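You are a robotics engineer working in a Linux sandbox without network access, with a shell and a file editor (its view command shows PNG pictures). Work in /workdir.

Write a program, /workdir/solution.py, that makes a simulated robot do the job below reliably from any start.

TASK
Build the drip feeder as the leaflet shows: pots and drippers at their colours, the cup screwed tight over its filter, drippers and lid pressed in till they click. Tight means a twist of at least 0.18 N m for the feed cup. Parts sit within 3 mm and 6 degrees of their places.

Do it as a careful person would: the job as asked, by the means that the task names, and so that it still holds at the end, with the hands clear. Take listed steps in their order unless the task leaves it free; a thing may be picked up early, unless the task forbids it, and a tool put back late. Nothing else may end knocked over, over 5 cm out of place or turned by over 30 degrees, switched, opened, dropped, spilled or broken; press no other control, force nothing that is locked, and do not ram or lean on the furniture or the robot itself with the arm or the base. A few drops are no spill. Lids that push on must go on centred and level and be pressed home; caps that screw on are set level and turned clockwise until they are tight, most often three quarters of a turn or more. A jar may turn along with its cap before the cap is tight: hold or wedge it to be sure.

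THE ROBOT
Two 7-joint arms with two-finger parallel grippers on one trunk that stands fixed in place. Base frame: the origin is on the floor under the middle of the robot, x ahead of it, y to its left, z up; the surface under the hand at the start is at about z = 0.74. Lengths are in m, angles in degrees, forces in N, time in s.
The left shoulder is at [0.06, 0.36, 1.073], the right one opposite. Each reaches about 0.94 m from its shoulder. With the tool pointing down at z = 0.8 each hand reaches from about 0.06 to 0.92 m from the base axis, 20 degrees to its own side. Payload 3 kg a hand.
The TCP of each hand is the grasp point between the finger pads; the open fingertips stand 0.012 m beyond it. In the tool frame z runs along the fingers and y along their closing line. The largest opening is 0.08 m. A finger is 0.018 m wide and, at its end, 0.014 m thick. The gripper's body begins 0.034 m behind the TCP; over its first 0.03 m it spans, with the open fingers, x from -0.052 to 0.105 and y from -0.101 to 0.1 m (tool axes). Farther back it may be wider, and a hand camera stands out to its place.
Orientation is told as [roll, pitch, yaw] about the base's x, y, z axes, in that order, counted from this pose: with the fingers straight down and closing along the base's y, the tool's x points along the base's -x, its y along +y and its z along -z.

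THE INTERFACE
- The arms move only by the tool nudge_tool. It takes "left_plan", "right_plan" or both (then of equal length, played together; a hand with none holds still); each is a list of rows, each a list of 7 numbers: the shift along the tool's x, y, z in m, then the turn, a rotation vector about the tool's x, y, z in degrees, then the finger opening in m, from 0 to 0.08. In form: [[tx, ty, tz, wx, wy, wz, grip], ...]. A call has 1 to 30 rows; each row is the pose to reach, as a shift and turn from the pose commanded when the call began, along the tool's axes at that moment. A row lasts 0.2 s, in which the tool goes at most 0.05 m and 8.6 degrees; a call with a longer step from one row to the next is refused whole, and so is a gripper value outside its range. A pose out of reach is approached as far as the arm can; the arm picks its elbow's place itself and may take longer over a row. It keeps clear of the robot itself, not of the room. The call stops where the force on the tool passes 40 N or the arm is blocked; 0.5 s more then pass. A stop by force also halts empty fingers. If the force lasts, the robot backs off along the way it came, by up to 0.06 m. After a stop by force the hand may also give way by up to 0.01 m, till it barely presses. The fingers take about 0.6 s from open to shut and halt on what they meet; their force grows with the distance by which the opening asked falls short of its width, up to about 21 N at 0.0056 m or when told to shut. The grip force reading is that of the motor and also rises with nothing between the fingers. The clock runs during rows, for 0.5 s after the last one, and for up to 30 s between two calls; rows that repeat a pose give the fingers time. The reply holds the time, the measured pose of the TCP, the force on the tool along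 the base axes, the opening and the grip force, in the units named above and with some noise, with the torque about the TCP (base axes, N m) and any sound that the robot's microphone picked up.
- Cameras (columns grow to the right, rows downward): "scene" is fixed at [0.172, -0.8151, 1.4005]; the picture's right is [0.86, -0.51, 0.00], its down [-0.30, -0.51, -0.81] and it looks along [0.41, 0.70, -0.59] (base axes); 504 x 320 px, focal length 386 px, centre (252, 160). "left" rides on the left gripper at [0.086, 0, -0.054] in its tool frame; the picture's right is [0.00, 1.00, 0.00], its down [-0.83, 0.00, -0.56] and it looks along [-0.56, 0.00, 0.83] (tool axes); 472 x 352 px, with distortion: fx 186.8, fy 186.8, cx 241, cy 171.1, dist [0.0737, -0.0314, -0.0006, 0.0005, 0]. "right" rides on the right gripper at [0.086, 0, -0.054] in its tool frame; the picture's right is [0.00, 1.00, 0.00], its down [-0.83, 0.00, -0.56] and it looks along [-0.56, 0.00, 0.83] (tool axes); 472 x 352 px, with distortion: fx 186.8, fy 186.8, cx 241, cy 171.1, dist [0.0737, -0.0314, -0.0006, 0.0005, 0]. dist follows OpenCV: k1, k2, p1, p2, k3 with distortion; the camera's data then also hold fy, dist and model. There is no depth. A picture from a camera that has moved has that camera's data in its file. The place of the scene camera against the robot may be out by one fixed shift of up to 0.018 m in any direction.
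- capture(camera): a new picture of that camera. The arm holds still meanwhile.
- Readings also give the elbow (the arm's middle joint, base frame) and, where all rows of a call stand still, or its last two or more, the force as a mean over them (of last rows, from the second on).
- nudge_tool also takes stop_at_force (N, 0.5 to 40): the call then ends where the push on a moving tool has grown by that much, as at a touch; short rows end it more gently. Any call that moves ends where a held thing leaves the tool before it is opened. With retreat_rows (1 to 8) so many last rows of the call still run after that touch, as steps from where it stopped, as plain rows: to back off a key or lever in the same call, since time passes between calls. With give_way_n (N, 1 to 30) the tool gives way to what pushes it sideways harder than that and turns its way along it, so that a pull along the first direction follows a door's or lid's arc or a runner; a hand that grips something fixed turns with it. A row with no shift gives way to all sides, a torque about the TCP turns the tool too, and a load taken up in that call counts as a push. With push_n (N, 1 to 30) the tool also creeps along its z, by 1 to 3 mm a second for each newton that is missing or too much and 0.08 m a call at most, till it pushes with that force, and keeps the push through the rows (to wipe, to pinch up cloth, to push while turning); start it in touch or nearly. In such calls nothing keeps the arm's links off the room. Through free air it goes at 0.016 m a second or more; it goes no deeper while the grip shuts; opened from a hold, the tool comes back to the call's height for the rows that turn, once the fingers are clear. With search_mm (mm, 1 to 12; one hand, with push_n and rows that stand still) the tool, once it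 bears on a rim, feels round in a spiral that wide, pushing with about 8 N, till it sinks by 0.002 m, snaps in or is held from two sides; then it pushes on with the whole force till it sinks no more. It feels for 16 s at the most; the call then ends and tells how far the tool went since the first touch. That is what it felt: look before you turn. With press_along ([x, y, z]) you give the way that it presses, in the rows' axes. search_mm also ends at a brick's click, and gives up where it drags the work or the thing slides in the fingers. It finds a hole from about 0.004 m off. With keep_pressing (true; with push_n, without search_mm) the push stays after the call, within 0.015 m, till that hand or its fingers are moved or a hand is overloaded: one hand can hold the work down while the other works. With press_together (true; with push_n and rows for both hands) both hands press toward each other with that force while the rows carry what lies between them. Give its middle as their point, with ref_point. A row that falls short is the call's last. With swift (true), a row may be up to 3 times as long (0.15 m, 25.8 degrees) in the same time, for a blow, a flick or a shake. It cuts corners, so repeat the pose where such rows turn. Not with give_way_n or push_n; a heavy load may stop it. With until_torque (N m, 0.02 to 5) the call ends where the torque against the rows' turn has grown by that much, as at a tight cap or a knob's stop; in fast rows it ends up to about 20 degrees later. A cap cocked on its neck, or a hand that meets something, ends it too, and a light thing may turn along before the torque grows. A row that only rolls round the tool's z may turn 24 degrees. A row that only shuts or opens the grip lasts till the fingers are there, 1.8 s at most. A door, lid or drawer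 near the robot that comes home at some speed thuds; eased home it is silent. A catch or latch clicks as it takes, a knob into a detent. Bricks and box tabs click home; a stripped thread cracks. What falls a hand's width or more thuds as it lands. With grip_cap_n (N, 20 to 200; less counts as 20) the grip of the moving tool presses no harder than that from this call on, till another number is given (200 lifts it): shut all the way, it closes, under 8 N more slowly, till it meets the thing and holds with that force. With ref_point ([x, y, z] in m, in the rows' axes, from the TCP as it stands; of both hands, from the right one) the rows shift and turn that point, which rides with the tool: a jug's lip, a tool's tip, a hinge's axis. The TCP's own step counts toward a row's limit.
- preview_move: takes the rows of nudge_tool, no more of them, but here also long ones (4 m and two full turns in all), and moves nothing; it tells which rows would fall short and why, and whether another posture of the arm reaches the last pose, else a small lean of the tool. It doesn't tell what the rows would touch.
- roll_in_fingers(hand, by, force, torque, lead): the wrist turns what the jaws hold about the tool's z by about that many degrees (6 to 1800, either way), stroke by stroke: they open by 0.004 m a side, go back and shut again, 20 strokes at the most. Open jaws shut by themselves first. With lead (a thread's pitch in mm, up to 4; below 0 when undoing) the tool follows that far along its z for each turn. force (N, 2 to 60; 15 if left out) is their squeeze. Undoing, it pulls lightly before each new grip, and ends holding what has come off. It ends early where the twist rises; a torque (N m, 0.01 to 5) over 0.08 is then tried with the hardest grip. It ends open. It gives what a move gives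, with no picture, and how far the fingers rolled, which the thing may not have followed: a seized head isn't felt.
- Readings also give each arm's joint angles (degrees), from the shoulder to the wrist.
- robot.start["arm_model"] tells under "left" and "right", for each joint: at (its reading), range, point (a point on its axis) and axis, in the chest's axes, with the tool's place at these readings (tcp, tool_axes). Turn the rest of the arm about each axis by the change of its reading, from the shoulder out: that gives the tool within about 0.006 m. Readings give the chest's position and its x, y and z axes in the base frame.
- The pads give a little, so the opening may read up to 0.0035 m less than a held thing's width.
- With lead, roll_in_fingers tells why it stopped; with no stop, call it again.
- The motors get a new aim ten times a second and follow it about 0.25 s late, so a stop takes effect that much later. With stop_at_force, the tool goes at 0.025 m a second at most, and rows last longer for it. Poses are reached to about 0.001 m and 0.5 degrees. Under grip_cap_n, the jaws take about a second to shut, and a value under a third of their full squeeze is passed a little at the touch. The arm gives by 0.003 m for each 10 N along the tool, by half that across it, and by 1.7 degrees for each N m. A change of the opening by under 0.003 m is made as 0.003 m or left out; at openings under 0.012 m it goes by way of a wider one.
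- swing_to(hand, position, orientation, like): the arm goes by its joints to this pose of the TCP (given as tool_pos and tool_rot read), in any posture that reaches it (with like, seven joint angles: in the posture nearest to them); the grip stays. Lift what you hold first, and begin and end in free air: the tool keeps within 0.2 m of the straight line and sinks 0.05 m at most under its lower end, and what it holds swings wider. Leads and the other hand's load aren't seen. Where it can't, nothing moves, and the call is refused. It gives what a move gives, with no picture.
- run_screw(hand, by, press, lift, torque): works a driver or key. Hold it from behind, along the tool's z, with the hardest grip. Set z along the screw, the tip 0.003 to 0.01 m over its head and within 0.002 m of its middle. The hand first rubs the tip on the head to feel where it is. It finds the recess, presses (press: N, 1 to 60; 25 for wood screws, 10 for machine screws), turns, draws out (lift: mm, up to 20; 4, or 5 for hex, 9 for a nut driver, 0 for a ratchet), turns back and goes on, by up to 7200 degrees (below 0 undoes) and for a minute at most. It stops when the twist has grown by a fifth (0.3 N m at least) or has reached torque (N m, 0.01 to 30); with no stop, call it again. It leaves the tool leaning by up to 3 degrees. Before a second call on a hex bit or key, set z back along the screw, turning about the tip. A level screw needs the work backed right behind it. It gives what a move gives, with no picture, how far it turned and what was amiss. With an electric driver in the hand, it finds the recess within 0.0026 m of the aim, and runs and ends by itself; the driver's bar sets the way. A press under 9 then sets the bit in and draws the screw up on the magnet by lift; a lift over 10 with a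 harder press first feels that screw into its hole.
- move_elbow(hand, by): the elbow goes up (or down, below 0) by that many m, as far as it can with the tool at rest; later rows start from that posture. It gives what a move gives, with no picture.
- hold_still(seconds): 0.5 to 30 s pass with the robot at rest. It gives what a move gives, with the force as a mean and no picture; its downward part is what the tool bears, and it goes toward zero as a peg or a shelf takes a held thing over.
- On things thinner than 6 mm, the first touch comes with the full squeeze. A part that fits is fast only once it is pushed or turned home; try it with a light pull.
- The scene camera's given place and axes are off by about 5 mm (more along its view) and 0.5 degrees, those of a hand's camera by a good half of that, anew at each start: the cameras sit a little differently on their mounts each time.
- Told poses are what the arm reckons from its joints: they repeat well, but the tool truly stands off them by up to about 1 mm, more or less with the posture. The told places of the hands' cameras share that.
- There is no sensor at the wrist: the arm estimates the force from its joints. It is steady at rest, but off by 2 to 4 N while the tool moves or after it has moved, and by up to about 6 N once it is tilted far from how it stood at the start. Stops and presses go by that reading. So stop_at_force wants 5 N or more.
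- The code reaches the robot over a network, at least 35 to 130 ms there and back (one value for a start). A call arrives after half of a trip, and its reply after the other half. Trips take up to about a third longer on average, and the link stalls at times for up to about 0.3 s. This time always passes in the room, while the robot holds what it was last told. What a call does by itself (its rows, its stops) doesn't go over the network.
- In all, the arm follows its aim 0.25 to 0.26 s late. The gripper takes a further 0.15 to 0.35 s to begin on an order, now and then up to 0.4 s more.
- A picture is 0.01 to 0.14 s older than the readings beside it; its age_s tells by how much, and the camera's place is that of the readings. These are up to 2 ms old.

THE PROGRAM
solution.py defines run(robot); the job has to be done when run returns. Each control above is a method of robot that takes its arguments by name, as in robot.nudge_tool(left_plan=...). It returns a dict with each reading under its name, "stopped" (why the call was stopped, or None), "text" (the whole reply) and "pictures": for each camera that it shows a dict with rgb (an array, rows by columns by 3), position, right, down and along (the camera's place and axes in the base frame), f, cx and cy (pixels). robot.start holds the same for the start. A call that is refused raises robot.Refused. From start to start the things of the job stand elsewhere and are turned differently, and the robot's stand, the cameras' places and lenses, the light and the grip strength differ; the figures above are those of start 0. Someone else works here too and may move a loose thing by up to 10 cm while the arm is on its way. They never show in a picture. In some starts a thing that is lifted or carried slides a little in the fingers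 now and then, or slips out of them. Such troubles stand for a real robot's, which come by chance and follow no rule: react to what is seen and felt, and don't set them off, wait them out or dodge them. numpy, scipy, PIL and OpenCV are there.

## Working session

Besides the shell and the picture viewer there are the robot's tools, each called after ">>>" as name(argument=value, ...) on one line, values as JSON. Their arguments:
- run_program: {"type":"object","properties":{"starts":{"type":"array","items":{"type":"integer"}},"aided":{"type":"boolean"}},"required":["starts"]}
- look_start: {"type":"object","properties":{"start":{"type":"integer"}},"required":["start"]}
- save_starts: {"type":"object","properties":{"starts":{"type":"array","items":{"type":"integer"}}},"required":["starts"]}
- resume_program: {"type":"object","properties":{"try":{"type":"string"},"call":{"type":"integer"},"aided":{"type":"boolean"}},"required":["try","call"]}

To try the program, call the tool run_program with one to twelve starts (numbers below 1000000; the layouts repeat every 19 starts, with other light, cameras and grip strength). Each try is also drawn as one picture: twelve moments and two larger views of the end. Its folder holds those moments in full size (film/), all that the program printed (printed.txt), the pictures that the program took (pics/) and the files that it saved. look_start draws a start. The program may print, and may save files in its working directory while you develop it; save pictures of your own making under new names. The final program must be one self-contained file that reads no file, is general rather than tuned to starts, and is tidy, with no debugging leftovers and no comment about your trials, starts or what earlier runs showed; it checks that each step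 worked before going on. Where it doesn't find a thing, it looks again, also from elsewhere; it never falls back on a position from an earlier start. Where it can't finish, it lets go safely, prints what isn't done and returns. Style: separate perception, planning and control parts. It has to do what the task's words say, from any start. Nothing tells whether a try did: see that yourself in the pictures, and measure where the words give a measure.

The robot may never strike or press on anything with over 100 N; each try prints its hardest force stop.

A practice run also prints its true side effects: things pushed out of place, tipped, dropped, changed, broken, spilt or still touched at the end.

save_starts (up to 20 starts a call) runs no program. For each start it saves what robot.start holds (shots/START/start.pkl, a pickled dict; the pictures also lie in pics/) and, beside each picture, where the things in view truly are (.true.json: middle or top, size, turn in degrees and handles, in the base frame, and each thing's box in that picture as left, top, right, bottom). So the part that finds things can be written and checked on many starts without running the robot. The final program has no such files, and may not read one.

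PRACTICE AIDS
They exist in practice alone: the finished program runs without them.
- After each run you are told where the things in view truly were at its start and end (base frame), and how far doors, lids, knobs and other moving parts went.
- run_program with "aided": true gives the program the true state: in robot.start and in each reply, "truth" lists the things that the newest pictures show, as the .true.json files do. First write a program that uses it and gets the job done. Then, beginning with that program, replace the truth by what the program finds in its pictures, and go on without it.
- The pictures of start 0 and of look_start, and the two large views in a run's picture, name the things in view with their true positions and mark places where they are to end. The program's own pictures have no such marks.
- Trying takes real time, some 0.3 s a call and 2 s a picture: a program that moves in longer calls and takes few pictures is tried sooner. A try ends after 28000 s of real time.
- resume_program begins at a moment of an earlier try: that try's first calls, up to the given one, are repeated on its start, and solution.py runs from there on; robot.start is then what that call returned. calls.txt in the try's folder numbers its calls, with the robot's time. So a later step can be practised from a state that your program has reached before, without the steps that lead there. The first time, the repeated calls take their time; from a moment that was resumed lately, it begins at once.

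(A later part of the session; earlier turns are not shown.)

```bash
cd /workdir; cat dev/parts/p8_job.py
```

```text
# ======================================================================================
# The job
# ======================================================================================

ATTEMPTS = 14           # transfers and retries for one part
MOST_BUMPS = 3          # with one part, before the job is given up
CUP_TORQUE = 0.27       # in N m, well over the 0.18 that is asked
LEAST_TURN = 270        # a cup that is tight after less than this sits cocked on its thread
# Looks of each hand: a target in the stand's frame (y toward the hand's own side), yaw, slant and distance.
SURVEY = ((0.02, 0.0, -15, 20, 0.24), (0.04, 0.02, -70, 35, 0.27), (-0.09, 0.27, 0, 15, 0.30),
          (0.07, 0.27, 0, 22, 0.28), (0.0, 0.36, 70, 25, 0.30))


class Finder:
    """Takes the cameras round the table to learn where things are."""

    def __init__(self, pilot):
        self.pilot, self.scene = pilot, None
        self.missed = {}        # where each part was last expected but not seen

    def find_stand(self):
        for hand, x, y, yaw in (("right", 0.66, -0.08, 10), ("left", 0.68, 0.05, -25), ("right", 0.72, -0.2, 40),
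                                ("left", 0.6, 0.25, 0), ("right", 0.6, -0.35, 0)):
            for view in self.pilot.look(hand, (x, y, LEVELS[1]), yaw, 18, 0.40, ()):
                found = find_stand(view)
                if found:
                    self.scene = Scene(*found)
                    self.scene.leaflet = find_leaflet([view], self.scene.board)
                    return
        raise Trouble("the stand was not found")

    def survey(self):
        """Finds the stand, calibrates each hand's camera on it, and finds the parts."""
        self.find_stand()
        scene, views = self.scene, []
        for hand in reversed(HANDS):
            side, own = self.pilot.arms[hand].side, []
            for x, y, yaw, slant, distance in SURVEY:
                target = carry(scene.stand.pose, (x, side * y, -0.005))
                own += self.pilot.look(hand, target, side * yaw, slant, distance, scene.known())
            balance_colours(own, scene.board)
            scene.stand.pose = calibrate(own, scene.stand, ())[0]
            scene.board.pose = scene.stand.pose @ shift(BOARD_X, 0.0, -STAND_THICKNESS)
            views += own
        scene.leaflet = find_leaflet(views[::2], scene.board)
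        scene.search(scene.parts, views)
        for part in scene.parts:
            if part.pose is None:
                self.find(part, 10)

    def find(self, part, looks=33):
        """Looks for a part: round about where it was lost, then all over the table, then from other sides."""
        scene, views, centre = self.scene, [], self.scene.board.middle
        points = [centre + (x, y, 0.0) for y in (-0.5, -0.25, 0.0, 0.25, 0.5) for x in (-0.22, 0.02)]
        stops = []
        if part.lost_at is not None:
            near = np.array([min(part.lost_at[0], centre[0] + 0.1), part.lost_at[1], LEVELS[1]])
            points.sort(key=lambda point: np.linalg.norm(point - near))
            stops = [(near, yaw) for yaw in (0, 50, -50)]
        stops += [(point, yaw) for yaw in (0, 60, -60) for point in points]
        for number, (point, yaw) in enumerate(stops[:looks]):
            hand = self.pilot.hand if abs(point[1]) < 0.15 else HANDS[int(point[1] < 0)]
            views += self.pilot.look(hand, point, yaw, 18, 0.28, scene.known())
            if number:
                also = [other for other in scene.lost_near(point, 0.2) if other is not part]
                scene.search([part, *also], views[-6:])
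            if part.pose is not None:
                return True
        return False

    def catch_up(self, needed):
        """Looks for a needed part if its place is not known, and for all others that have been lost from sight."""
        if needed.pose is None and not self.find(needed):
            raise Trouble(f"the {needed.name} was not found")
        for part in self.scene.lost_near(needed.middle, np.inf):
            if part.pose is None and not self.find(part, 9):
                part.lost_at = None

    def miss(self, part):
        self.missed[part] = part.middle
        part.lose(part.middle)

    def hard_to_see(self, part):
        """Whether a part has been missed at its place, and then been found there after all."""
        return part in self.missed and np.linalg.norm(self.missed[part] - part.middle) < 0.01

    def recheck(self, part, views):
        """Measures a loose part anew from close by, and sees that its neighbours are still where they were."""
        scene = self.scene
        scene.remeasure(scene.board, views, [0.0015, 0.0015, 0.0002, 0.01, 0.01, 0.1])
        fit = settle(part, views, scene.known(part))
        if fit.share > 0.45:
            part.pose = fit.pose
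        if fit.share < 0.15 or not self.hard_to_see(part) and (fit.share <= 0.45 or scene.gone(part, views[-1])):
            self.miss(part)
            raise Trouble("it is no longer where it was")
        for other in scene.loose_near(part.middle, 0.13, part) if len(views) == 1 else ():
            if not self.hard_to_see(other) and scene.gone(other, views[0], correct=True):
                self.miss(other)
                raise Trouble(f"the {other.name} beside it is no longer where it was")

    def sees_seated(self, part):
        """Whether a part is seen in its seat, from where the hand is or else from two more sides."""
        pilot, scene = self.pilot, self.scene
        views = [pilot.view(pilot.hand)]
        if scene.seated(part, views):
            return True
        for yaw in 45, -45:
            views += pilot.look(pilot.hand, part.middle, yaw, 30, 0.2, scene.known())
        scene.remeasure(part.base, views, BASE_SPREADS)
        return scene.seated(part, views)


class Handler:
    """Takes parts up and puts them down, with one hand at a time."""

    def __init__(self, pilot, finder):
        self.pilot, self.hands, self.finder, self.scene = pilot, pilot.hands, finder, finder.scene
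        self.load, self.held = None, None       # the part in the hand and its pose in the tool frame

    @property
    def tool(self):
        return self.hands.tool(self.pilot.hand)

    def stance(self, part, grasp, drop=0.0, near=None, slack=0.001, either=False):
        """How the working hand, or either hand, best stands at a part in a given grasp."""
        arms = {hand: arm for hand, arm in self.pilot.arms.items() if either or hand == self.pilot.hand}
        things = [thing for thing in self.scene.known() if thing.name != part.name]
        station = Station(arms, part, grasp, things, drop, slack)
        stance = min((station.stance(number, near=near) for number in range(len(arms))),
                     key=lambda stance: stance.cost + 2.0 * (stance.hand != self.pilot.hand))
        if not np.isfinite(stance.cost):
            raise Trouble("there is no room for the hand")
        return stance

    def load_stance(self, goal, drop=0.0, near=None):
        grasp = single_grasp(self.load, self.held, self.hands.width(self.pilot.hand))
        return self.stance(self.load.at(goal), grasp, drop, near, 0.003)

    def go_over(self, stance):
        load = np.zeros((0, 3)) if self.load is None else carry(self.held, self.load.shape.skin)
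        self.pilot.travel(stance.hand, stance.hover, stance.posture, self.scene.known(), load)

    def pick(self, part, transfer):
        hands, stance, hand, views = self.hands, transfer.pick, transfer.pick.hand, []
        self.go_over(stance)
        for _ in range(2):
            hands.grip(hand, stance.opening)
            views.append(self.pilot.view(hand))
            self.finder.recheck(part, views)
            stance = self.stance(part, transfer.grasp, near=self.tool)
            if np.linalg.norm((stance.tool - transfer.pick.tool)[:3, 3]) > 0.015:
                raise Trouble("it lies elsewhere than it seemed to")
            self.pilot.poise(stance.tool, STROKE)
        hands.grip(hand, stance.opening)
        short = hands.lower(hand, stance.tool, 0.02, 8.0)
        width = hands.grip(hand, 0.0) if short < 0.003 else 0.0
        if abs(width - transfer.grasp.widths[0]) > 0.004:
            self.pilot.note_mishap()
            hands.grip(hand, stance.opening)
            raise Trouble(f"the grasp failed, {1000 * short:.0f} mm short and {1000 * width:.0f} mm wide")
        self.load, self.held = part, inverse(self.tool) @ part.pose
        part.lose(part.middle)
        self.pilot.rise()

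    def push(self, part, sweep):
        """Pushes a part along the surface with the shut fingers."""
        hands, hand, planned_at = self.hands, sweep.stance.hand, part.middle
        self.go_over(sweep.stance)
        hands.grip(hand, 0.0)
        self.finder.recheck(part, [self.pilot.view(hand)])
        if np.linalg.norm(part.middle - planned_at) > 0.008:
            raise Trouble("it lies elsewhere than it seemed to")
        start = shift(*(part.middle - planned_at)) @ sweep.stance.tool
        part.lose(part.middle + sweep.way)
        self.pilot.poise(start, STROKE)
        if hands.lower(hand, start) < 0.003:
            hands.slide(hand, shift(*sweep.way) @ raised(self.tool, 0.001), 0.015, stop_at_force=8.0)
            hands.move(hand, shift(*-0.004 * unit(sweep.way)) @ self.tool, 0.03)
        self.pilot.rise()

    def come_over(self, part, grasp, above, opening):
        """Brings an empty hand over a part that sits on its seat; gives the tool pose for a grasp of it."""
        self.pilot.rise()
        part.pose = raised(part.home, above)
        self.go_over(self.stance(part, grasp, either=True))
        self.scene.remeasure(part.base, [self.pilot.view(self.pilot.hand)], BASE_SPREADS)
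        part.pose = raised(part.home, above)
        tool = self.stance(part, grasp, near=self.tool).tool
        self.hands.grip(self.pilot.hand, opening)
        self.pilot.poise(tool, STROKE)
        return tool

    def let_go(self, opening):
        self.load.pose, self.load = self.tool @ self.held, None
        self.hands.grip(self.pilot.hand, opening)

    def set_down(self, goal):
        """Sets the load down on the table and sees how it has come to lie."""
        part, hand = self.load, self.pilot.hand
        self.go_over(self.load_stance(goal))
        self.held = fit_held(part, self.pilot.view(hand), self.held)
        stance = self.load_stance(goal, near=self.tool)
        self.pilot.poise(stance.tool, STROKE)
        self.pilot.poise(stance.tool, 0.012)
        self.hands.lower(hand, raised(stance.tool, -0.001))
        self.let_go(stance.opening)
        self.pilot.rise()
        fit = settle(part, [self.pilot.view(hand)], self.scene.known(part))
        part.pose = fit.pose
        if fit.share < 0.6:
            part.lose(part.middle)

    def set_aside(self):
        """Sets the load down at the free place where that is easiest."""
        part, board, things, places = self.load.at(self.tool @ self.held), self.scene.board, self.scene.known(), []
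        releases = [(0.0, release) for release, _ in stopovers(part, board, things)]
        for cost, release in releases + [(10.0, release) for release in plain_releases(part, self.held, board, things)]:
            with suppress(Trouble):
                places.append((cost + self.load_stance(release).cost, release))
        if not places:
            raise Trouble("there is no place to set it down")
        self.set_down(min(places, key=lambda place: place[0])[1])

    def align(self, above):
        """Brings the load over its seat, measuring both in the same pictures."""
        part = self.load
        self.go_over(self.load_stance(raised(part.home, above), part.drop))
        seen = False
        for _ in range(2):
            view = self.pilot.view(self.pilot.hand)
            self.held = fit_held(part, view, self.held)
            seen |= self.scene.remeasure(part.base, [view], BASE_SPREADS, [part.at(view.tool @ self.held)])
            stance = self.load_stance(raised(part.home, above), part.drop, self.tool)
            self.pilot.poise(stance.tool, min(part.depth + 0.009 - above - stance.rise, STROKE))
        if not seen:
            raise Trouble(f"the {part.base.name} is not seen where it was")
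        return stance

    def insert(self, above=0.0):
        """Lowers the load into its seat, or to a given height over it; gives the opening with which to let go."""
        part, hand, stance, clicks = self.load, self.pilot.hand, self.align(above), self.hands.clicks
        goal = self.hands.probe(hand, raised(stance.tool, part.depth - above - stance.rise)) @ stance.tool
        if self.hands.clicks > clicks:
            return stance.opening
        short = self.hands.lower(hand, raised(goal, -0.001))
        if part is self.scene.rail and short > 0.003:       # one of its ends may rest on top of its peg
            self.hands.wiggle(hand, 0.0025 * part.home[:3, 0])
            short = self.hands.lower(hand, raised(goal, -0.001))
        if short > 0.007 + part.drop - stance.rise and self.hands.clicks == clicks:
            self.pilot.note_mishap()
            raise Trouble(f"it stuck {1000 * short:.0f} mm over its seat")
        return stance.opening

    def recover(self, trouble):
        """Brings the hand clear after a trouble."""
        if isinstance(trouble, Slipped) and self.load is not None:
            self.load.lose(self.tool[:3, 3])
            self.load = None
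        if isinstance(trouble, Bumped):
            self.pilot.note_mishap()
            for part in self.scene.loose_near(self.tool[:3, 3], 0.2) if self.load is None else ():
                part.lose(part.middle)
        self.pilot.rise()


class Builder:
    """Builds the feeder step by step, checking each step before the next."""

    def __init__(self, pilot, finder):
        self.pilot, self.hands, self.finder, self.scene = pilot, pilot.hands, finder, finder.scene
        self.handler = Handler(pilot, finder)
        self.clicks, self.turned = 0, 0.0       # the clicks before the present part; how far the cup has been screwed on

    @property
    def clicked(self):
        return self.hands.clicks > self.clicks

    def build(self):
        for part in self.scene.parts:
            self.fit(part)
            print(f"fitted the {part.name}")

    def fit(self, part):
        handler, setbacks, bumps, self.clicks = self.handler, 0, 0, self.hands.clicks
        for _ in range(ATTEMPTS):
            if handler.load is None:
                self.finder.catch_up(part)
            try:
                setbacks = setbacks if handler.load else 0
                if handler.load is not None and (setbacks > 1 or handler.load is not part):
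                    handler.set_aside()
                else:
                    self.advance(part)
            except Trouble as trouble:
                print(f"{part.name}: {trouble}")
                setbacks, bumps = setbacks + 1, bumps + isinstance(trouble, Bumped)
                try:
                    handler.recover(trouble)
                except Slipped as slip:
                    handler.recover(slip)
            if part.fitted or bumps > MOST_BUMPS:
                break
        if not part.fitted:
            raise Trouble(f"the {part.name} could not be fitted")

    def advance(self, part):
        """Takes a part one transfer nearer to its seat, and fastens it once it is there."""
        scene, handler = self.scene, self.handler
        above = THREAD_START if part is scene.cup else 0.0
        if handler.load is None:
            distance, angle = misplacement(part, part.pose)
            placed = distance < 0.004 + above and angle < 7 and (part is not scene.lid or self.clicked)
            if not placed and not self.fetch(part):
                return
        if handler.load is part:
            opening = handler.insert(above)
            if part is scene.lid:
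                self.press_home()
            handler.let_go(opening)
        if part is scene.cup:
            self.screw(part)
        elif part in scene.drippers and not self.clicked:
            self.click(part)
        self.pilot.rise()
        if self.finder.sees_seated(part):
            part.fitted, part.pose = True, part.home
        else:
            part.lose(part.middle)
            raise Trouble("it is not seen in its seat")

    def fetch(self, part):
        """Picks a part up; gives whether it is then held ready for its seat, rather than set down again on the way."""
        scene = self.scene
        if self.put_aside(scene.in_the_way(part)):
            return False
        transfer = plan_transfer(self.pilot.arms, part, scene.board, scene.known(part))
        if np.isinf(transfer.cost):
            self.free(part)
            return False
        self.handler.pick(part, transfer)
        if not transfer.final:
            self.handler.set_down(transfer.goal)
        return transfer.final

    def put_aside(self, parts):
        """Moves the first of some loose parts that can be grasped to a free place; gives whether there was one."""
        for part in parts:
            transfer = plan_transfer(self.pilot.arms, part, self.scene.board, self.scene.known(part), aside=True)
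            if np.isfinite(transfer.cost):
                self.handler.pick(part, transfer)
                self.handler.set_down(transfer.goal)
                return True
        return False

    def free(self, part):
        """Makes room for the hand round a part: by moving a neighbour, or else by pushing the part into the open."""
        scene, arms = self.scene, self.pilot.arms
        near = scene.loose_near(part.middle, 0.12, part)
        if self.put_aside(other for other in near if grasp_cost(arms, part, scene.known(part, other)) < 10):
            return
        sweep = plan_sweep(arms, part, scene.known(part))
        if sweep is not None:
            self.handler.push(part, sweep)
        elif not self.put_aside(near):
            part.decoys += (part.middle,)
            part.lose(part.middle)
            raise Trouble("no grasp was found for it")

    def click(self, part):
        """Presses a part home with the shut fingers on its top."""
        tool = self.handler.come_over(part, from_above(part, part.shape.high[2] + FINGERTIP + 0.002, 0.0), 0.0, 0.0)
        self.pilot.poise(tool, 0.015)
        if self.hands.lower(self.pilot.hand, raised(tool, -0.002)) > 0.007:
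            part.lose(part.middle)
            raise Trouble("it stands too high to be pressed")
        self.press_home()

    def press_home(self):
        """Presses down, harder each time, until a click has been heard."""
        for force in 26.0, 30.0, 33.0:
            if not self.clicked:
                self.hands.press(self.pilot.hand, force)
        if not self.clicked:
            self.pilot.note_mishap()
            raise Trouble("no click was heard")

    def screw(self, part):
        """Turns the cup clockwise until the twist has risen to the torque."""
        pilot, hands = self.pilot, self.hands
        part.pose = raised(part.home, THREAD_START)
        grasp = from_above(part, part.sites[0].frame[2, 3] + 0.002, part.sites[0].width)
        if np.linalg.norm(self.handler.tool[:3, 3] - carry(part.pose, grasp.frames[0, 0, :3, 3])) > 0.012:
            self.handler.come_over(part, grasp, THREAD_START, 0.075)
        pilot.poise(self.handler.stance(part, grasp, near=self.handler.tool).tool, 0.0)
        tight, most = False, self.turned + 1440
        while not tight and self.turned < most:
            rolled, tight = hands.roll(pilot.hand, 360, CUP_TORQUE)
            self.turned += max(rolled, 30.0)
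        cocked = self.turned < LEAST_TURN
        if cocked:
            hands.roll(pilot.hand, -self.turned - 120, 3 * CUP_TORQUE)
            self.turned = 0.0
        hands.grip(pilot.hand, 0.075)
        if cocked:
            raise Trouble("it became tight too soon and was undone again")
        part.pose = part.home
        if not tight:
            part.lose(part.middle)
            raise Trouble("it did not become tight")

    def inspect(self):
        """The parts that are not seen in their seats at the end."""
        pilot, scene = self.pilot, self.scene
        unseen = [part for part in scene.parts if part is not scene.filter]
        for hand in pilot.hand, other_hand(pilot.hand):
            for yaw in 0, -40 * pilot.arms[hand].side:
                target = carry(scene.stand.pose, (0.02, 0.0, 0.11))
                views = pilot.look(hand, target, yaw, 45, 0.27, scene.known()) if unseen else []
                if views and scene.remeasure(scene.stand, views, BASE_SPREADS):
                    unseen = [part for part in unseen if not scene.seated(part, views)]
        return unseen

    def leave(self):
        """Sets down what is still held and takes the hands clear."""
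        with suppress(Trouble):
            self.pilot.rise()
            if self.handler.load is not None:
                self.handler.set_aside()
        with suppress(Trouble):
            self.pilot.park(self.pilot.hand, self.scene.known())


def run(robot):
    pilot = Pilot(robot)
    finder = Finder(pilot)
    try:
        finder.survey()
    except Trouble as trouble:
        print(f"nothing is done: {trouble}")
        return
    builder = Builder(pilot, finder)
    try:
        builder.build()
        for part in builder.inspect():
            print(f"the {part.name} is not seen in its seat at the end")
    except Trouble as trouble:
        print(f"{trouble}; not done: {', '.join(part.name for part in finder.scene.parts if not part.fitted)}")
    builder.leave()
```

```bash
cd /workdir; cat dev/parts/p0_head.py dev/parts/p7_control.py dev/parts/p4_world.py
```

```text
"""Builds the drip feeder with two arms and their hand cameras.

Sections: geometry, models of the things, perception, planning, control, and the job itself.
Lengths are in metres and angles in degrees unless a name says otherwise; poses are 4 x 4 matrices.
"""
import itertools
from contextlib import suppress
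from dataclasses import dataclass, replace
from functools import lru_cache

import cv2
import numpy as np
from scipy.spatial.transform import Rotation

HANDS = ("left", "right")
UP = np.array([0.0, 0.0, 1.0])


class Trouble(Exception):
    """A step did not work out; the message tells what was seen or felt."""


class NoWay(Trouble):
    """An arm cannot go to a pose from where it is."""


class Bumped(Trouble):
    """A hand has met something that was not known to be there."""


class Slipped(Trouble):
    """The held thing has left the fingers."""


# ======================================================================================
# Control
# ======================================================================================

def other_hand(hand):
    return HANDS[1 - HANDS.index(hand)]


ARM_STIFFNESS = 2200.0      # in N/m, along the tool
MOST_DIPS = 12


class Hands:
    """Moves the arms and keeps the newest readings, and the poses that the tools are told to hold."""

    def __init__(self, robot):
        self.robot, self.readings, self.clicks = robot, dict(robot.start), 0
        self.asked = {hand: min(self.width(hand), 0.08) for hand in HANDS}
        self.aims = {hand: self.tool(hand) for hand in HANDS}

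    def tool(self, hand):
        return tool_pose(self.readings[hand + "_tool_pos"], self.readings[hand + "_tool_rot"])

    def posture(self, hand):
        return np.radians(self.readings[hand + "_joint angles"])

    def width(self, hand):
        return self.readings[hand + "_grip_width"]

    def call(self, name, mover, aim, **arguments):
        """Runs a control that leaves a hand aiming at a pose, or else, as after any stop, at where it has come to."""
        try:
            reply = getattr(self.robot, name)(**arguments)
        except self.robot.Refused as refusal:
            raise NoWay(f"{name} was refused: {refusal}") from None
        self.readings.update(reply)
        self.aims[mover] = self.tool(mover) if aim is None or reply["stopped"] else aim
        self.clicks += any(line.startswith("heard") and ("snap" in line or "click" in line)
                           for line in reply["text"].splitlines())
        if "left the tool" in (reply["stopped"] or ""):
            raise Slipped("it slipped out of the fingers")
        return reply

    def nudge(self, hand, tools, **options):
        """Follows a run of tool poses, one to a row; gives why it was stopped, if it was."""
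        rows = [[*step[:3, 3].tolist(), *rotation_vector(step).tolist(), float(self.asked[hand])]
                for step in inverse(self.aims[hand]) @ np.array(tools)]
        return self.call("nudge_tool", hand, tools[-1], **{hand + "_plan": rows}, **options)["stopped"]

    def pause(self, hand):
        self.nudge(hand, [self.aims[hand]])

    def slide(self, hand, goal, speed, **options):
        """Goes straight to a pose, easing in and out, and settles there; gives why it was stopped, if it was."""
        step = inverse(self.aims[hand]) @ goal
        step = np.r_[step[:3, 3], rotation_vector(step)]
        length = max(np.linalg.norm(step[:3]) / (0.2 * speed), np.linalg.norm(step[3:]) / 4.0)
        shares = [*eased(int(np.clip(np.ceil(length), 1, 28))), 1, 1]
        return self.nudge(hand, [self.aims[hand] @ moved_by(share * step) for share in shares], **options)

    def move(self, hand, goal, speed=0.08, **options):
        """Slides to a pose through free air; a light touch that does not come again was the arm's own friction."""
        stops = 0
        for _ in range(3):
            stops += bool(self.slide(hand, goal, speed, **options))
            miss = np.linalg.norm(self.tool(hand)[:3, 3] - goal[:3, 3])
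            if miss < 0.0015:
                return
            if stops > bool(options):
                raise Bumped(f"the {hand} hand was stopped {1000 * miss:.0f} mm short")
            self.aims[hand] = self.tool(hand)
        if miss > 0.005:
            raise Trouble(f"the {hand} hand ended {1000 * miss:.0f} mm short")

    def lower(self, hand, goal, speed=0.014, force=7.0):
        """Slides down to a pose, or to a touch that resists a firmer push too; gives how far above the tool stayed."""
        for pace, push in (speed, force), (0.005, force + 5.0):
            stopped = self.slide(hand, goal, pace, stop_at_force=push)
            short = (self.tool(hand) - goal)[2, 3]
            if not stopped or short < 0.003:
                break
        return short

    def press(self, hand, force):
        """Bears slowly down, through the arm's give, with at most about that force, and eases off again."""
        if not self.slide(hand, raised(self.tool(hand), -force / ARM_STIFFNESS), 0.004, stop_at_force=force):
            self.slide(hand, self.tool(hand), 0.03)

    def probe(self, hand, tool):
        """Dips lightly past a rim, at places round a tool pose, to find the opening; gives the shift to it."""
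        clicks, aims, ends, floor = self.clicks, [np.zeros(3)], [], -0.0035
        while True:
            self.dip(hand, shift(*aims[-1]) @ tool, floor, bool(ends))
            ends.append((self.tool(hand) - tool)[:3, 3])
            if ends[-1][2] < floor + 0.0012 or self.clicks > clicks or len(ends) > MOST_DIPS:
                return shift(*aims[-1])
            floor = max(floor, ends[-1][2] - 0.0032)
            lowest = aims[np.argmin(np.array(ends)[:, 2])]
            aims.append(likeliest_opening(np.array(aims), np.array(ends)) if len(ends) < MOST_DIPS else lowest)

    def dip(self, hand, tool, floor, hop):
        """Goes to a height just under a tool pose, if need be with a hop to over it first."""
        over = raised(tool, 0.005)
        if hop:
            self.nudge(hand, [raised(self.aims[hand], (over - self.aims[hand])[2, 3])] * 3 + [over] * 2)
        self.slide(hand, raised(tool, floor), 0.01)

    def wiggle(self, hand, way):
        """Rocks to and fro along a way, while bearing lightly down."""
        tool, shares = raised(self.tool(hand), -0.003), np.sin(np.linspace(0, 4 * np.pi, 25)) * np.linspace(0.5, 1, 25)
        self.nudge(hand, [shift(*share * way) @ tool for share in shares])

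    def glide(self, hand, tools):
        """Follows a run of tool poses through free air; gives whether the tool has kept to it."""
        stopped = self.nudge(hand, tools)
        if stopped:
            raise Bumped(f"the {hand} arm was stopped on its way ({stopped})")
        miss = inverse(self.tool(hand)) @ tools[-1]
        if np.linalg.norm(miss[:3, 3]) < 0.003 and np.linalg.norm(rotation_vector(miss)) < 2:
            return True
        self.aims[hand] = self.tool(hand)
        return False

    def swing(self, hand, goal, posture):
        orientation = Rotation.from_matrix((goal @ FINGERS_DOWN)[:3, :3]).as_euler("xyz", degrees=True)
        stopped = self.call("swing_to", hand, goal, hand=hand, position=goal[:3, 3].tolist(),
                            orientation=orientation.tolist(), like=np.degrees(posture).tolist())["stopped"]
        if stopped:
            raise Bumped(f"the {hand} arm was stopped on its way ({stopped})")

    def grip(self, hand, opening):
        if abs(opening - self.asked[hand]) > 0.001:
            self.asked[hand] = opening
            self.pause(hand)
        return self.width(hand)

    def roll(self, hand, angle, torque):
        """Screws what lies between the jaws; gives how far they rolled and whether the torque was reached."""
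        reply = self.call("roll_in_fingers", hand, None, hand=hand, by=angle, force=20.0, torque=torque,
                          lead=float(np.sign(angle) * THREAD_PITCH_MM))
        self.asked[hand] = min(self.width(hand), 0.08)
        return reply["fingers rolled"], "rose to the torque" in reply["text"]

    def picture(self, hand):
        return self.robot.capture(camera=hand)["pictures"][hand]


class Pilot:
    """Takes the hands, and what they hold, from place to place among known things."""

    def __init__(self, robot):
        self.hands = Hands(robot)
        self.arms = {hand: Arm(robot.start, hand) for hand in HANDS}
        self.cameras = {hand: Camera(robot.start["pictures"][hand], self.hands.tool(hand)) for hand in HANDS}
        self.hand, self.parked = "right", set()     # the hand at work, and those that are out of the way
        self.work = None                            # the tool pose that the hand has come down toward

    def travel(self, hand, goal, posture, things, load=np.zeros((0, 3))):
        """Swings to a pose, with the other arm out of the way; the load is given as points in the tool frame."""
        self.rise()
        self.park(other_hand(hand), things)
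        self.hand = hand
        self.parked.discard(hand)
        try:
            self.follow(hand, goal, posture, things, load)
        except NoWay:
            self.arms[hand].shunned.append(posture)
            self.follow(hand, *self.arms[hand].rest(), things, load)
            self.follow(hand, goal, posture, things, load)

    def follow(self, hand, goal, posture, things, load=np.zeros((0, 3))):
        arm = self.arms[hand]
        body = np.vstack([finger_balls(self.hands.width(hand)), PALM_BALLS, np.c_[load, np.zeros(len(load))]])
        route = plan_route(arm, self.hands.posture(hand), posture, body, things, len(load) > 0)
        try:
            for tool, joints in zip([*arm.forward(route)[0][:-1], goal], route):
                if not len(load) or not self.carry_gently(hand, joints):
                    self.hands.swing(hand, tool, joints)
        except Bumped:
            arm.shunned.append(posture)
            tool = self.hands.tool(hand)
            self.hands.slide(hand, raised(tool, np.clip(CEILING - 0.1 - tool[2, 3], 0.0, 0.06)), 0.05)
            raise
        self.hands.pause(hand)

    def carry_gently(self, hand, posture):
        """Goes toward a posture more slowly than a swing does; gives whether the arm has come near it."""
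        glides = plan_glides(self.arms[hand], self.hands.posture(hand), posture)
        return (all(self.hands.glide(hand, tools) for tools in glides)
                and np.abs(self.hands.posture(hand) - posture).max() < 0.45)

    def park(self, hand, things):
        if hand not in self.parked:
            self.follow(hand, *self.arms[hand].rest(), things)
            self.parked.add(hand)

    def poise(self, work, height):
        """Comes down warily from hovering to a height over a tool pose."""
        self.work = work
        self.hands.move(self.hand, raised(work, height), stop_at_force=12.0)

    def note_mishap(self):
        """Makes later plans shy of the tool pose that the hand has come down toward."""
        if self.work is not None:
            self.arms[self.hand].mishaps.append(self.work)

    def rise(self):
        """Goes straight up from the work, if the hand is down at it, and back to hovering."""
        if self.work is not None:
            tool = self.hands.tool(self.hand)
            foot = raised(tool, (self.work - tool)[2, 3])
            if (tool - foot)[2, 3] < STROKE - 0.002:
                self.hands.move(self.hand, raised(foot, STROKE), 0.05)
            self.hands.move(self.hand, self.arms[self.hand].drawn_in(raised(foot, HOVER)[None])[0])
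            self.work = None

    def view(self, hand):
        return View(self.cameras[hand], self.hands.picture(hand), round(self.hands.width(hand), 4))

    def look(self, hand, target, yaw, slant, distance, things):
        """A list with one view of a target, or with none if the arm finds no way to it."""
        viewpoint = plan_viewpoint(self.arms[hand], self.cameras[hand], np.array(target), yaw, slant, distance, things)
        if viewpoint is None:
            return []
        with suppress(Trouble):
            self.travel(hand, *viewpoint, things)
            self.hands.grip(hand, 0.08)
            return [self.view(hand)]
        return []


BASE_SPREADS = 0.003, 0.003, 0.0005, 0.3, 0.3, 0.5      # how far what a part is fitted to may seem to have moved


def fit_held(part, view, held):
    """The pose of a part in the tool frame: as it was grasped, unless the picture shows that it has slid."""
    there = part.at(view.tool @ held)
    kept = fit_pose(there, [view], (), [0.0008, 0.0002, 0.0005, 0.4, 0.4, 0.4], (4, 2, 2), view.tool, 0.5)
    slid = fit_pose(there, [view], (), [0.006, 0.001, 0.006, 3.0, 12.0, 3.0], (16, 10, 6, 3, 2), view.tool, 0.5)
    return inverse(view.tool) @ (slid if slid.share > max(kept.share + 0.12, 0.45) else kept).pose


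def misplacement(part, pose):
    """How far, and by what angle, a part at a pose is off its seat."""
    home = part.at(part.home)
    angle = angle_between(pose[:3, 2], home.axis) if part.round else np.linalg.norm(rotation_vector(inverse(home.pose) @ pose))
    return np.linalg.norm(part.at(pose).middle - home.middle), angle


class Scene:
    """What is known of the things on the table."""

    def __init__(self, stand, labels):
        self.stand, self.leaflet = stand, Thing("leaflet", leaflet_shape())
        self.board = Thing("board", board_shape(), "tan", stand.pose @ shift(BOARD_X, 0.0, -STAND_THICKNESS))
        self.pots = [pot_part(colour, stand, slot) for colour, slot in zip(labels, SLOTS)]
        self.rail = rail_part(stand)
        self.drippers = [dripper_part(colour, self.rail, slot) for colour, slot in zip(labels, SLOTS)]
        self.filter, self.cup = filter_part(self.rail), cup_part(self.rail)
        self.lid = lid_part(self.cup)
        self.parts = [*self.pots, self.rail, *self.drippers, self.filter, self.cup, self.lid]     # in the leaflet's order

    def known(self, *without):
        return [thing for thing in (self.stand, self.board, self.leaflet, *self.parts)
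                if thing.pose is not None and thing not in without]

    def loose_near(self, point, distance, *without):
        near = [thing for thing in self.known(*without) if thing in self.parts and not thing.fitted
                and np.linalg.norm(thing.middle - point) < distance + thing.shape.reach]
        return sorted(near, key=lambda thing: np.linalg.norm(thing.middle - point))

    def lost_near(self, point, distance):
        return [part for part in self.parts if part.pose is None and part.lost_at is not None
                and np.linalg.norm((part.lost_at - point)[:2]) < distance]

    def in_the_way(self, part):
        """The loose things that lie in or just over a part's seat."""
        points = np.vstack([carry(raised(part.home, height), part.shape.skin) for height in (0.0, 0.015, 0.03)])
        return [other for other in self.loose_near(part.at(part.home).middle, part.shape.reach + 0.03, part)
                if other.shape.distance(carry(inverse(other.pose), points)).min() < 0.002]

    def put(self, thing, pose):
        """Sets the pose of a thing and of all that is fitted to it."""
        thing.pose = pose
        for part in self.parts:
            if part.fitted and part.base is thing:
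                self.put(part, part.home)

    def remeasure(self, thing, views, spreads, hidden_by=()):
        """Fits a thing that should be where it was; gives whether the views bear that out."""
        near, wide = (fit_pose(thing, views, [*self.known(thing), *hidden_by], spreads, reaches, bare=0.5)
                      for reaches in ((4, 3, 2), (14, 9, 5, 3, 2)))
        fit = wide if wide.share > near.share + 0.02 else near
        seen = fit.share > 0.38 and fit.seen > 0.02
        if seen:
            self.put(thing, fit.pose)
        return seen

    def gone(self, part, view, correct=False):
        """Whether a view shows the place of a loose part well, but not the part; else its place may be corrected."""
        fit = fit_pose(part, [view], self.known(part), [0.004, 0.004, 0.0005, 0.5, 0.5, 4.0], (9, 5, 2), bare=0.4)
        in_view = fit.expected > 3 * part.shape.reach
        if correct and in_view and fit.share > 0.65:
            part.pose = fit.pose
        return in_view and fit.share < 0.3

    def seated(self, part, views):
        """Whether the views show a part in its seat; how deep it sits is seen of the rail and the filter, else felt."""
        home, others = part.at(part.home), self.known(part)
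        fit = fit_pose(home, views, others, [0.001, 0.001, 0.0002, 0.5, 0.5, 0.3], (5, 3, 2))
        if part in (self.rail, self.filter):
            free = fit_pose(home, views, others, [0.001, 0.001, 0.004, 2.0, 2.0, 0.3], (12, 8, 5, 3, 2))
            rises = (carry(free.pose, part.shape.corners) - carry(home.pose, part.shape.corners))[:, 2]
            if free.share > fit.share + 0.08 and rises.max() > 0.0055:
                return False
        return fit.share > 0.4 and misplacement(part, fit.pose)[0] < 0.003

    def over_seat(self, part, views):
        """The fit of a part that has fallen into its seat or sticks in it; None if it is not seen there."""
        spreads, others = [0.001, 0.001, 0.004, 3.0, 3.0, 0.5], self.known(part)
        fits = [fit_pose(part.at(raised(part.home, height)), views, others, spreads, (5, 3, 2))
                for height in spaced(0.0, part.depth, 0.008)]
        fits = [fit for fit in fits if fit.share > 0.55 and fit.expected > 1.5 * part.shape.reach
                and (fit.pose - part.home)[2, 3] > -0.003]
        return max(fits, key=lambda fit: fit.merit, default=None)

    def search(self, parts, views):
        """Looks for parts in views, the largest first."""
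        for part in sorted(parts, key=lambda part: -part.shape.reach):
            fit = search(part, views, self.known(part))
            if fit is None and part.lost_at is not None and (part.base is self.stand or part.base.fitted):
                fit = self.over_seat(part, views)
            part.pose = None if fit is None else fit.pose
```

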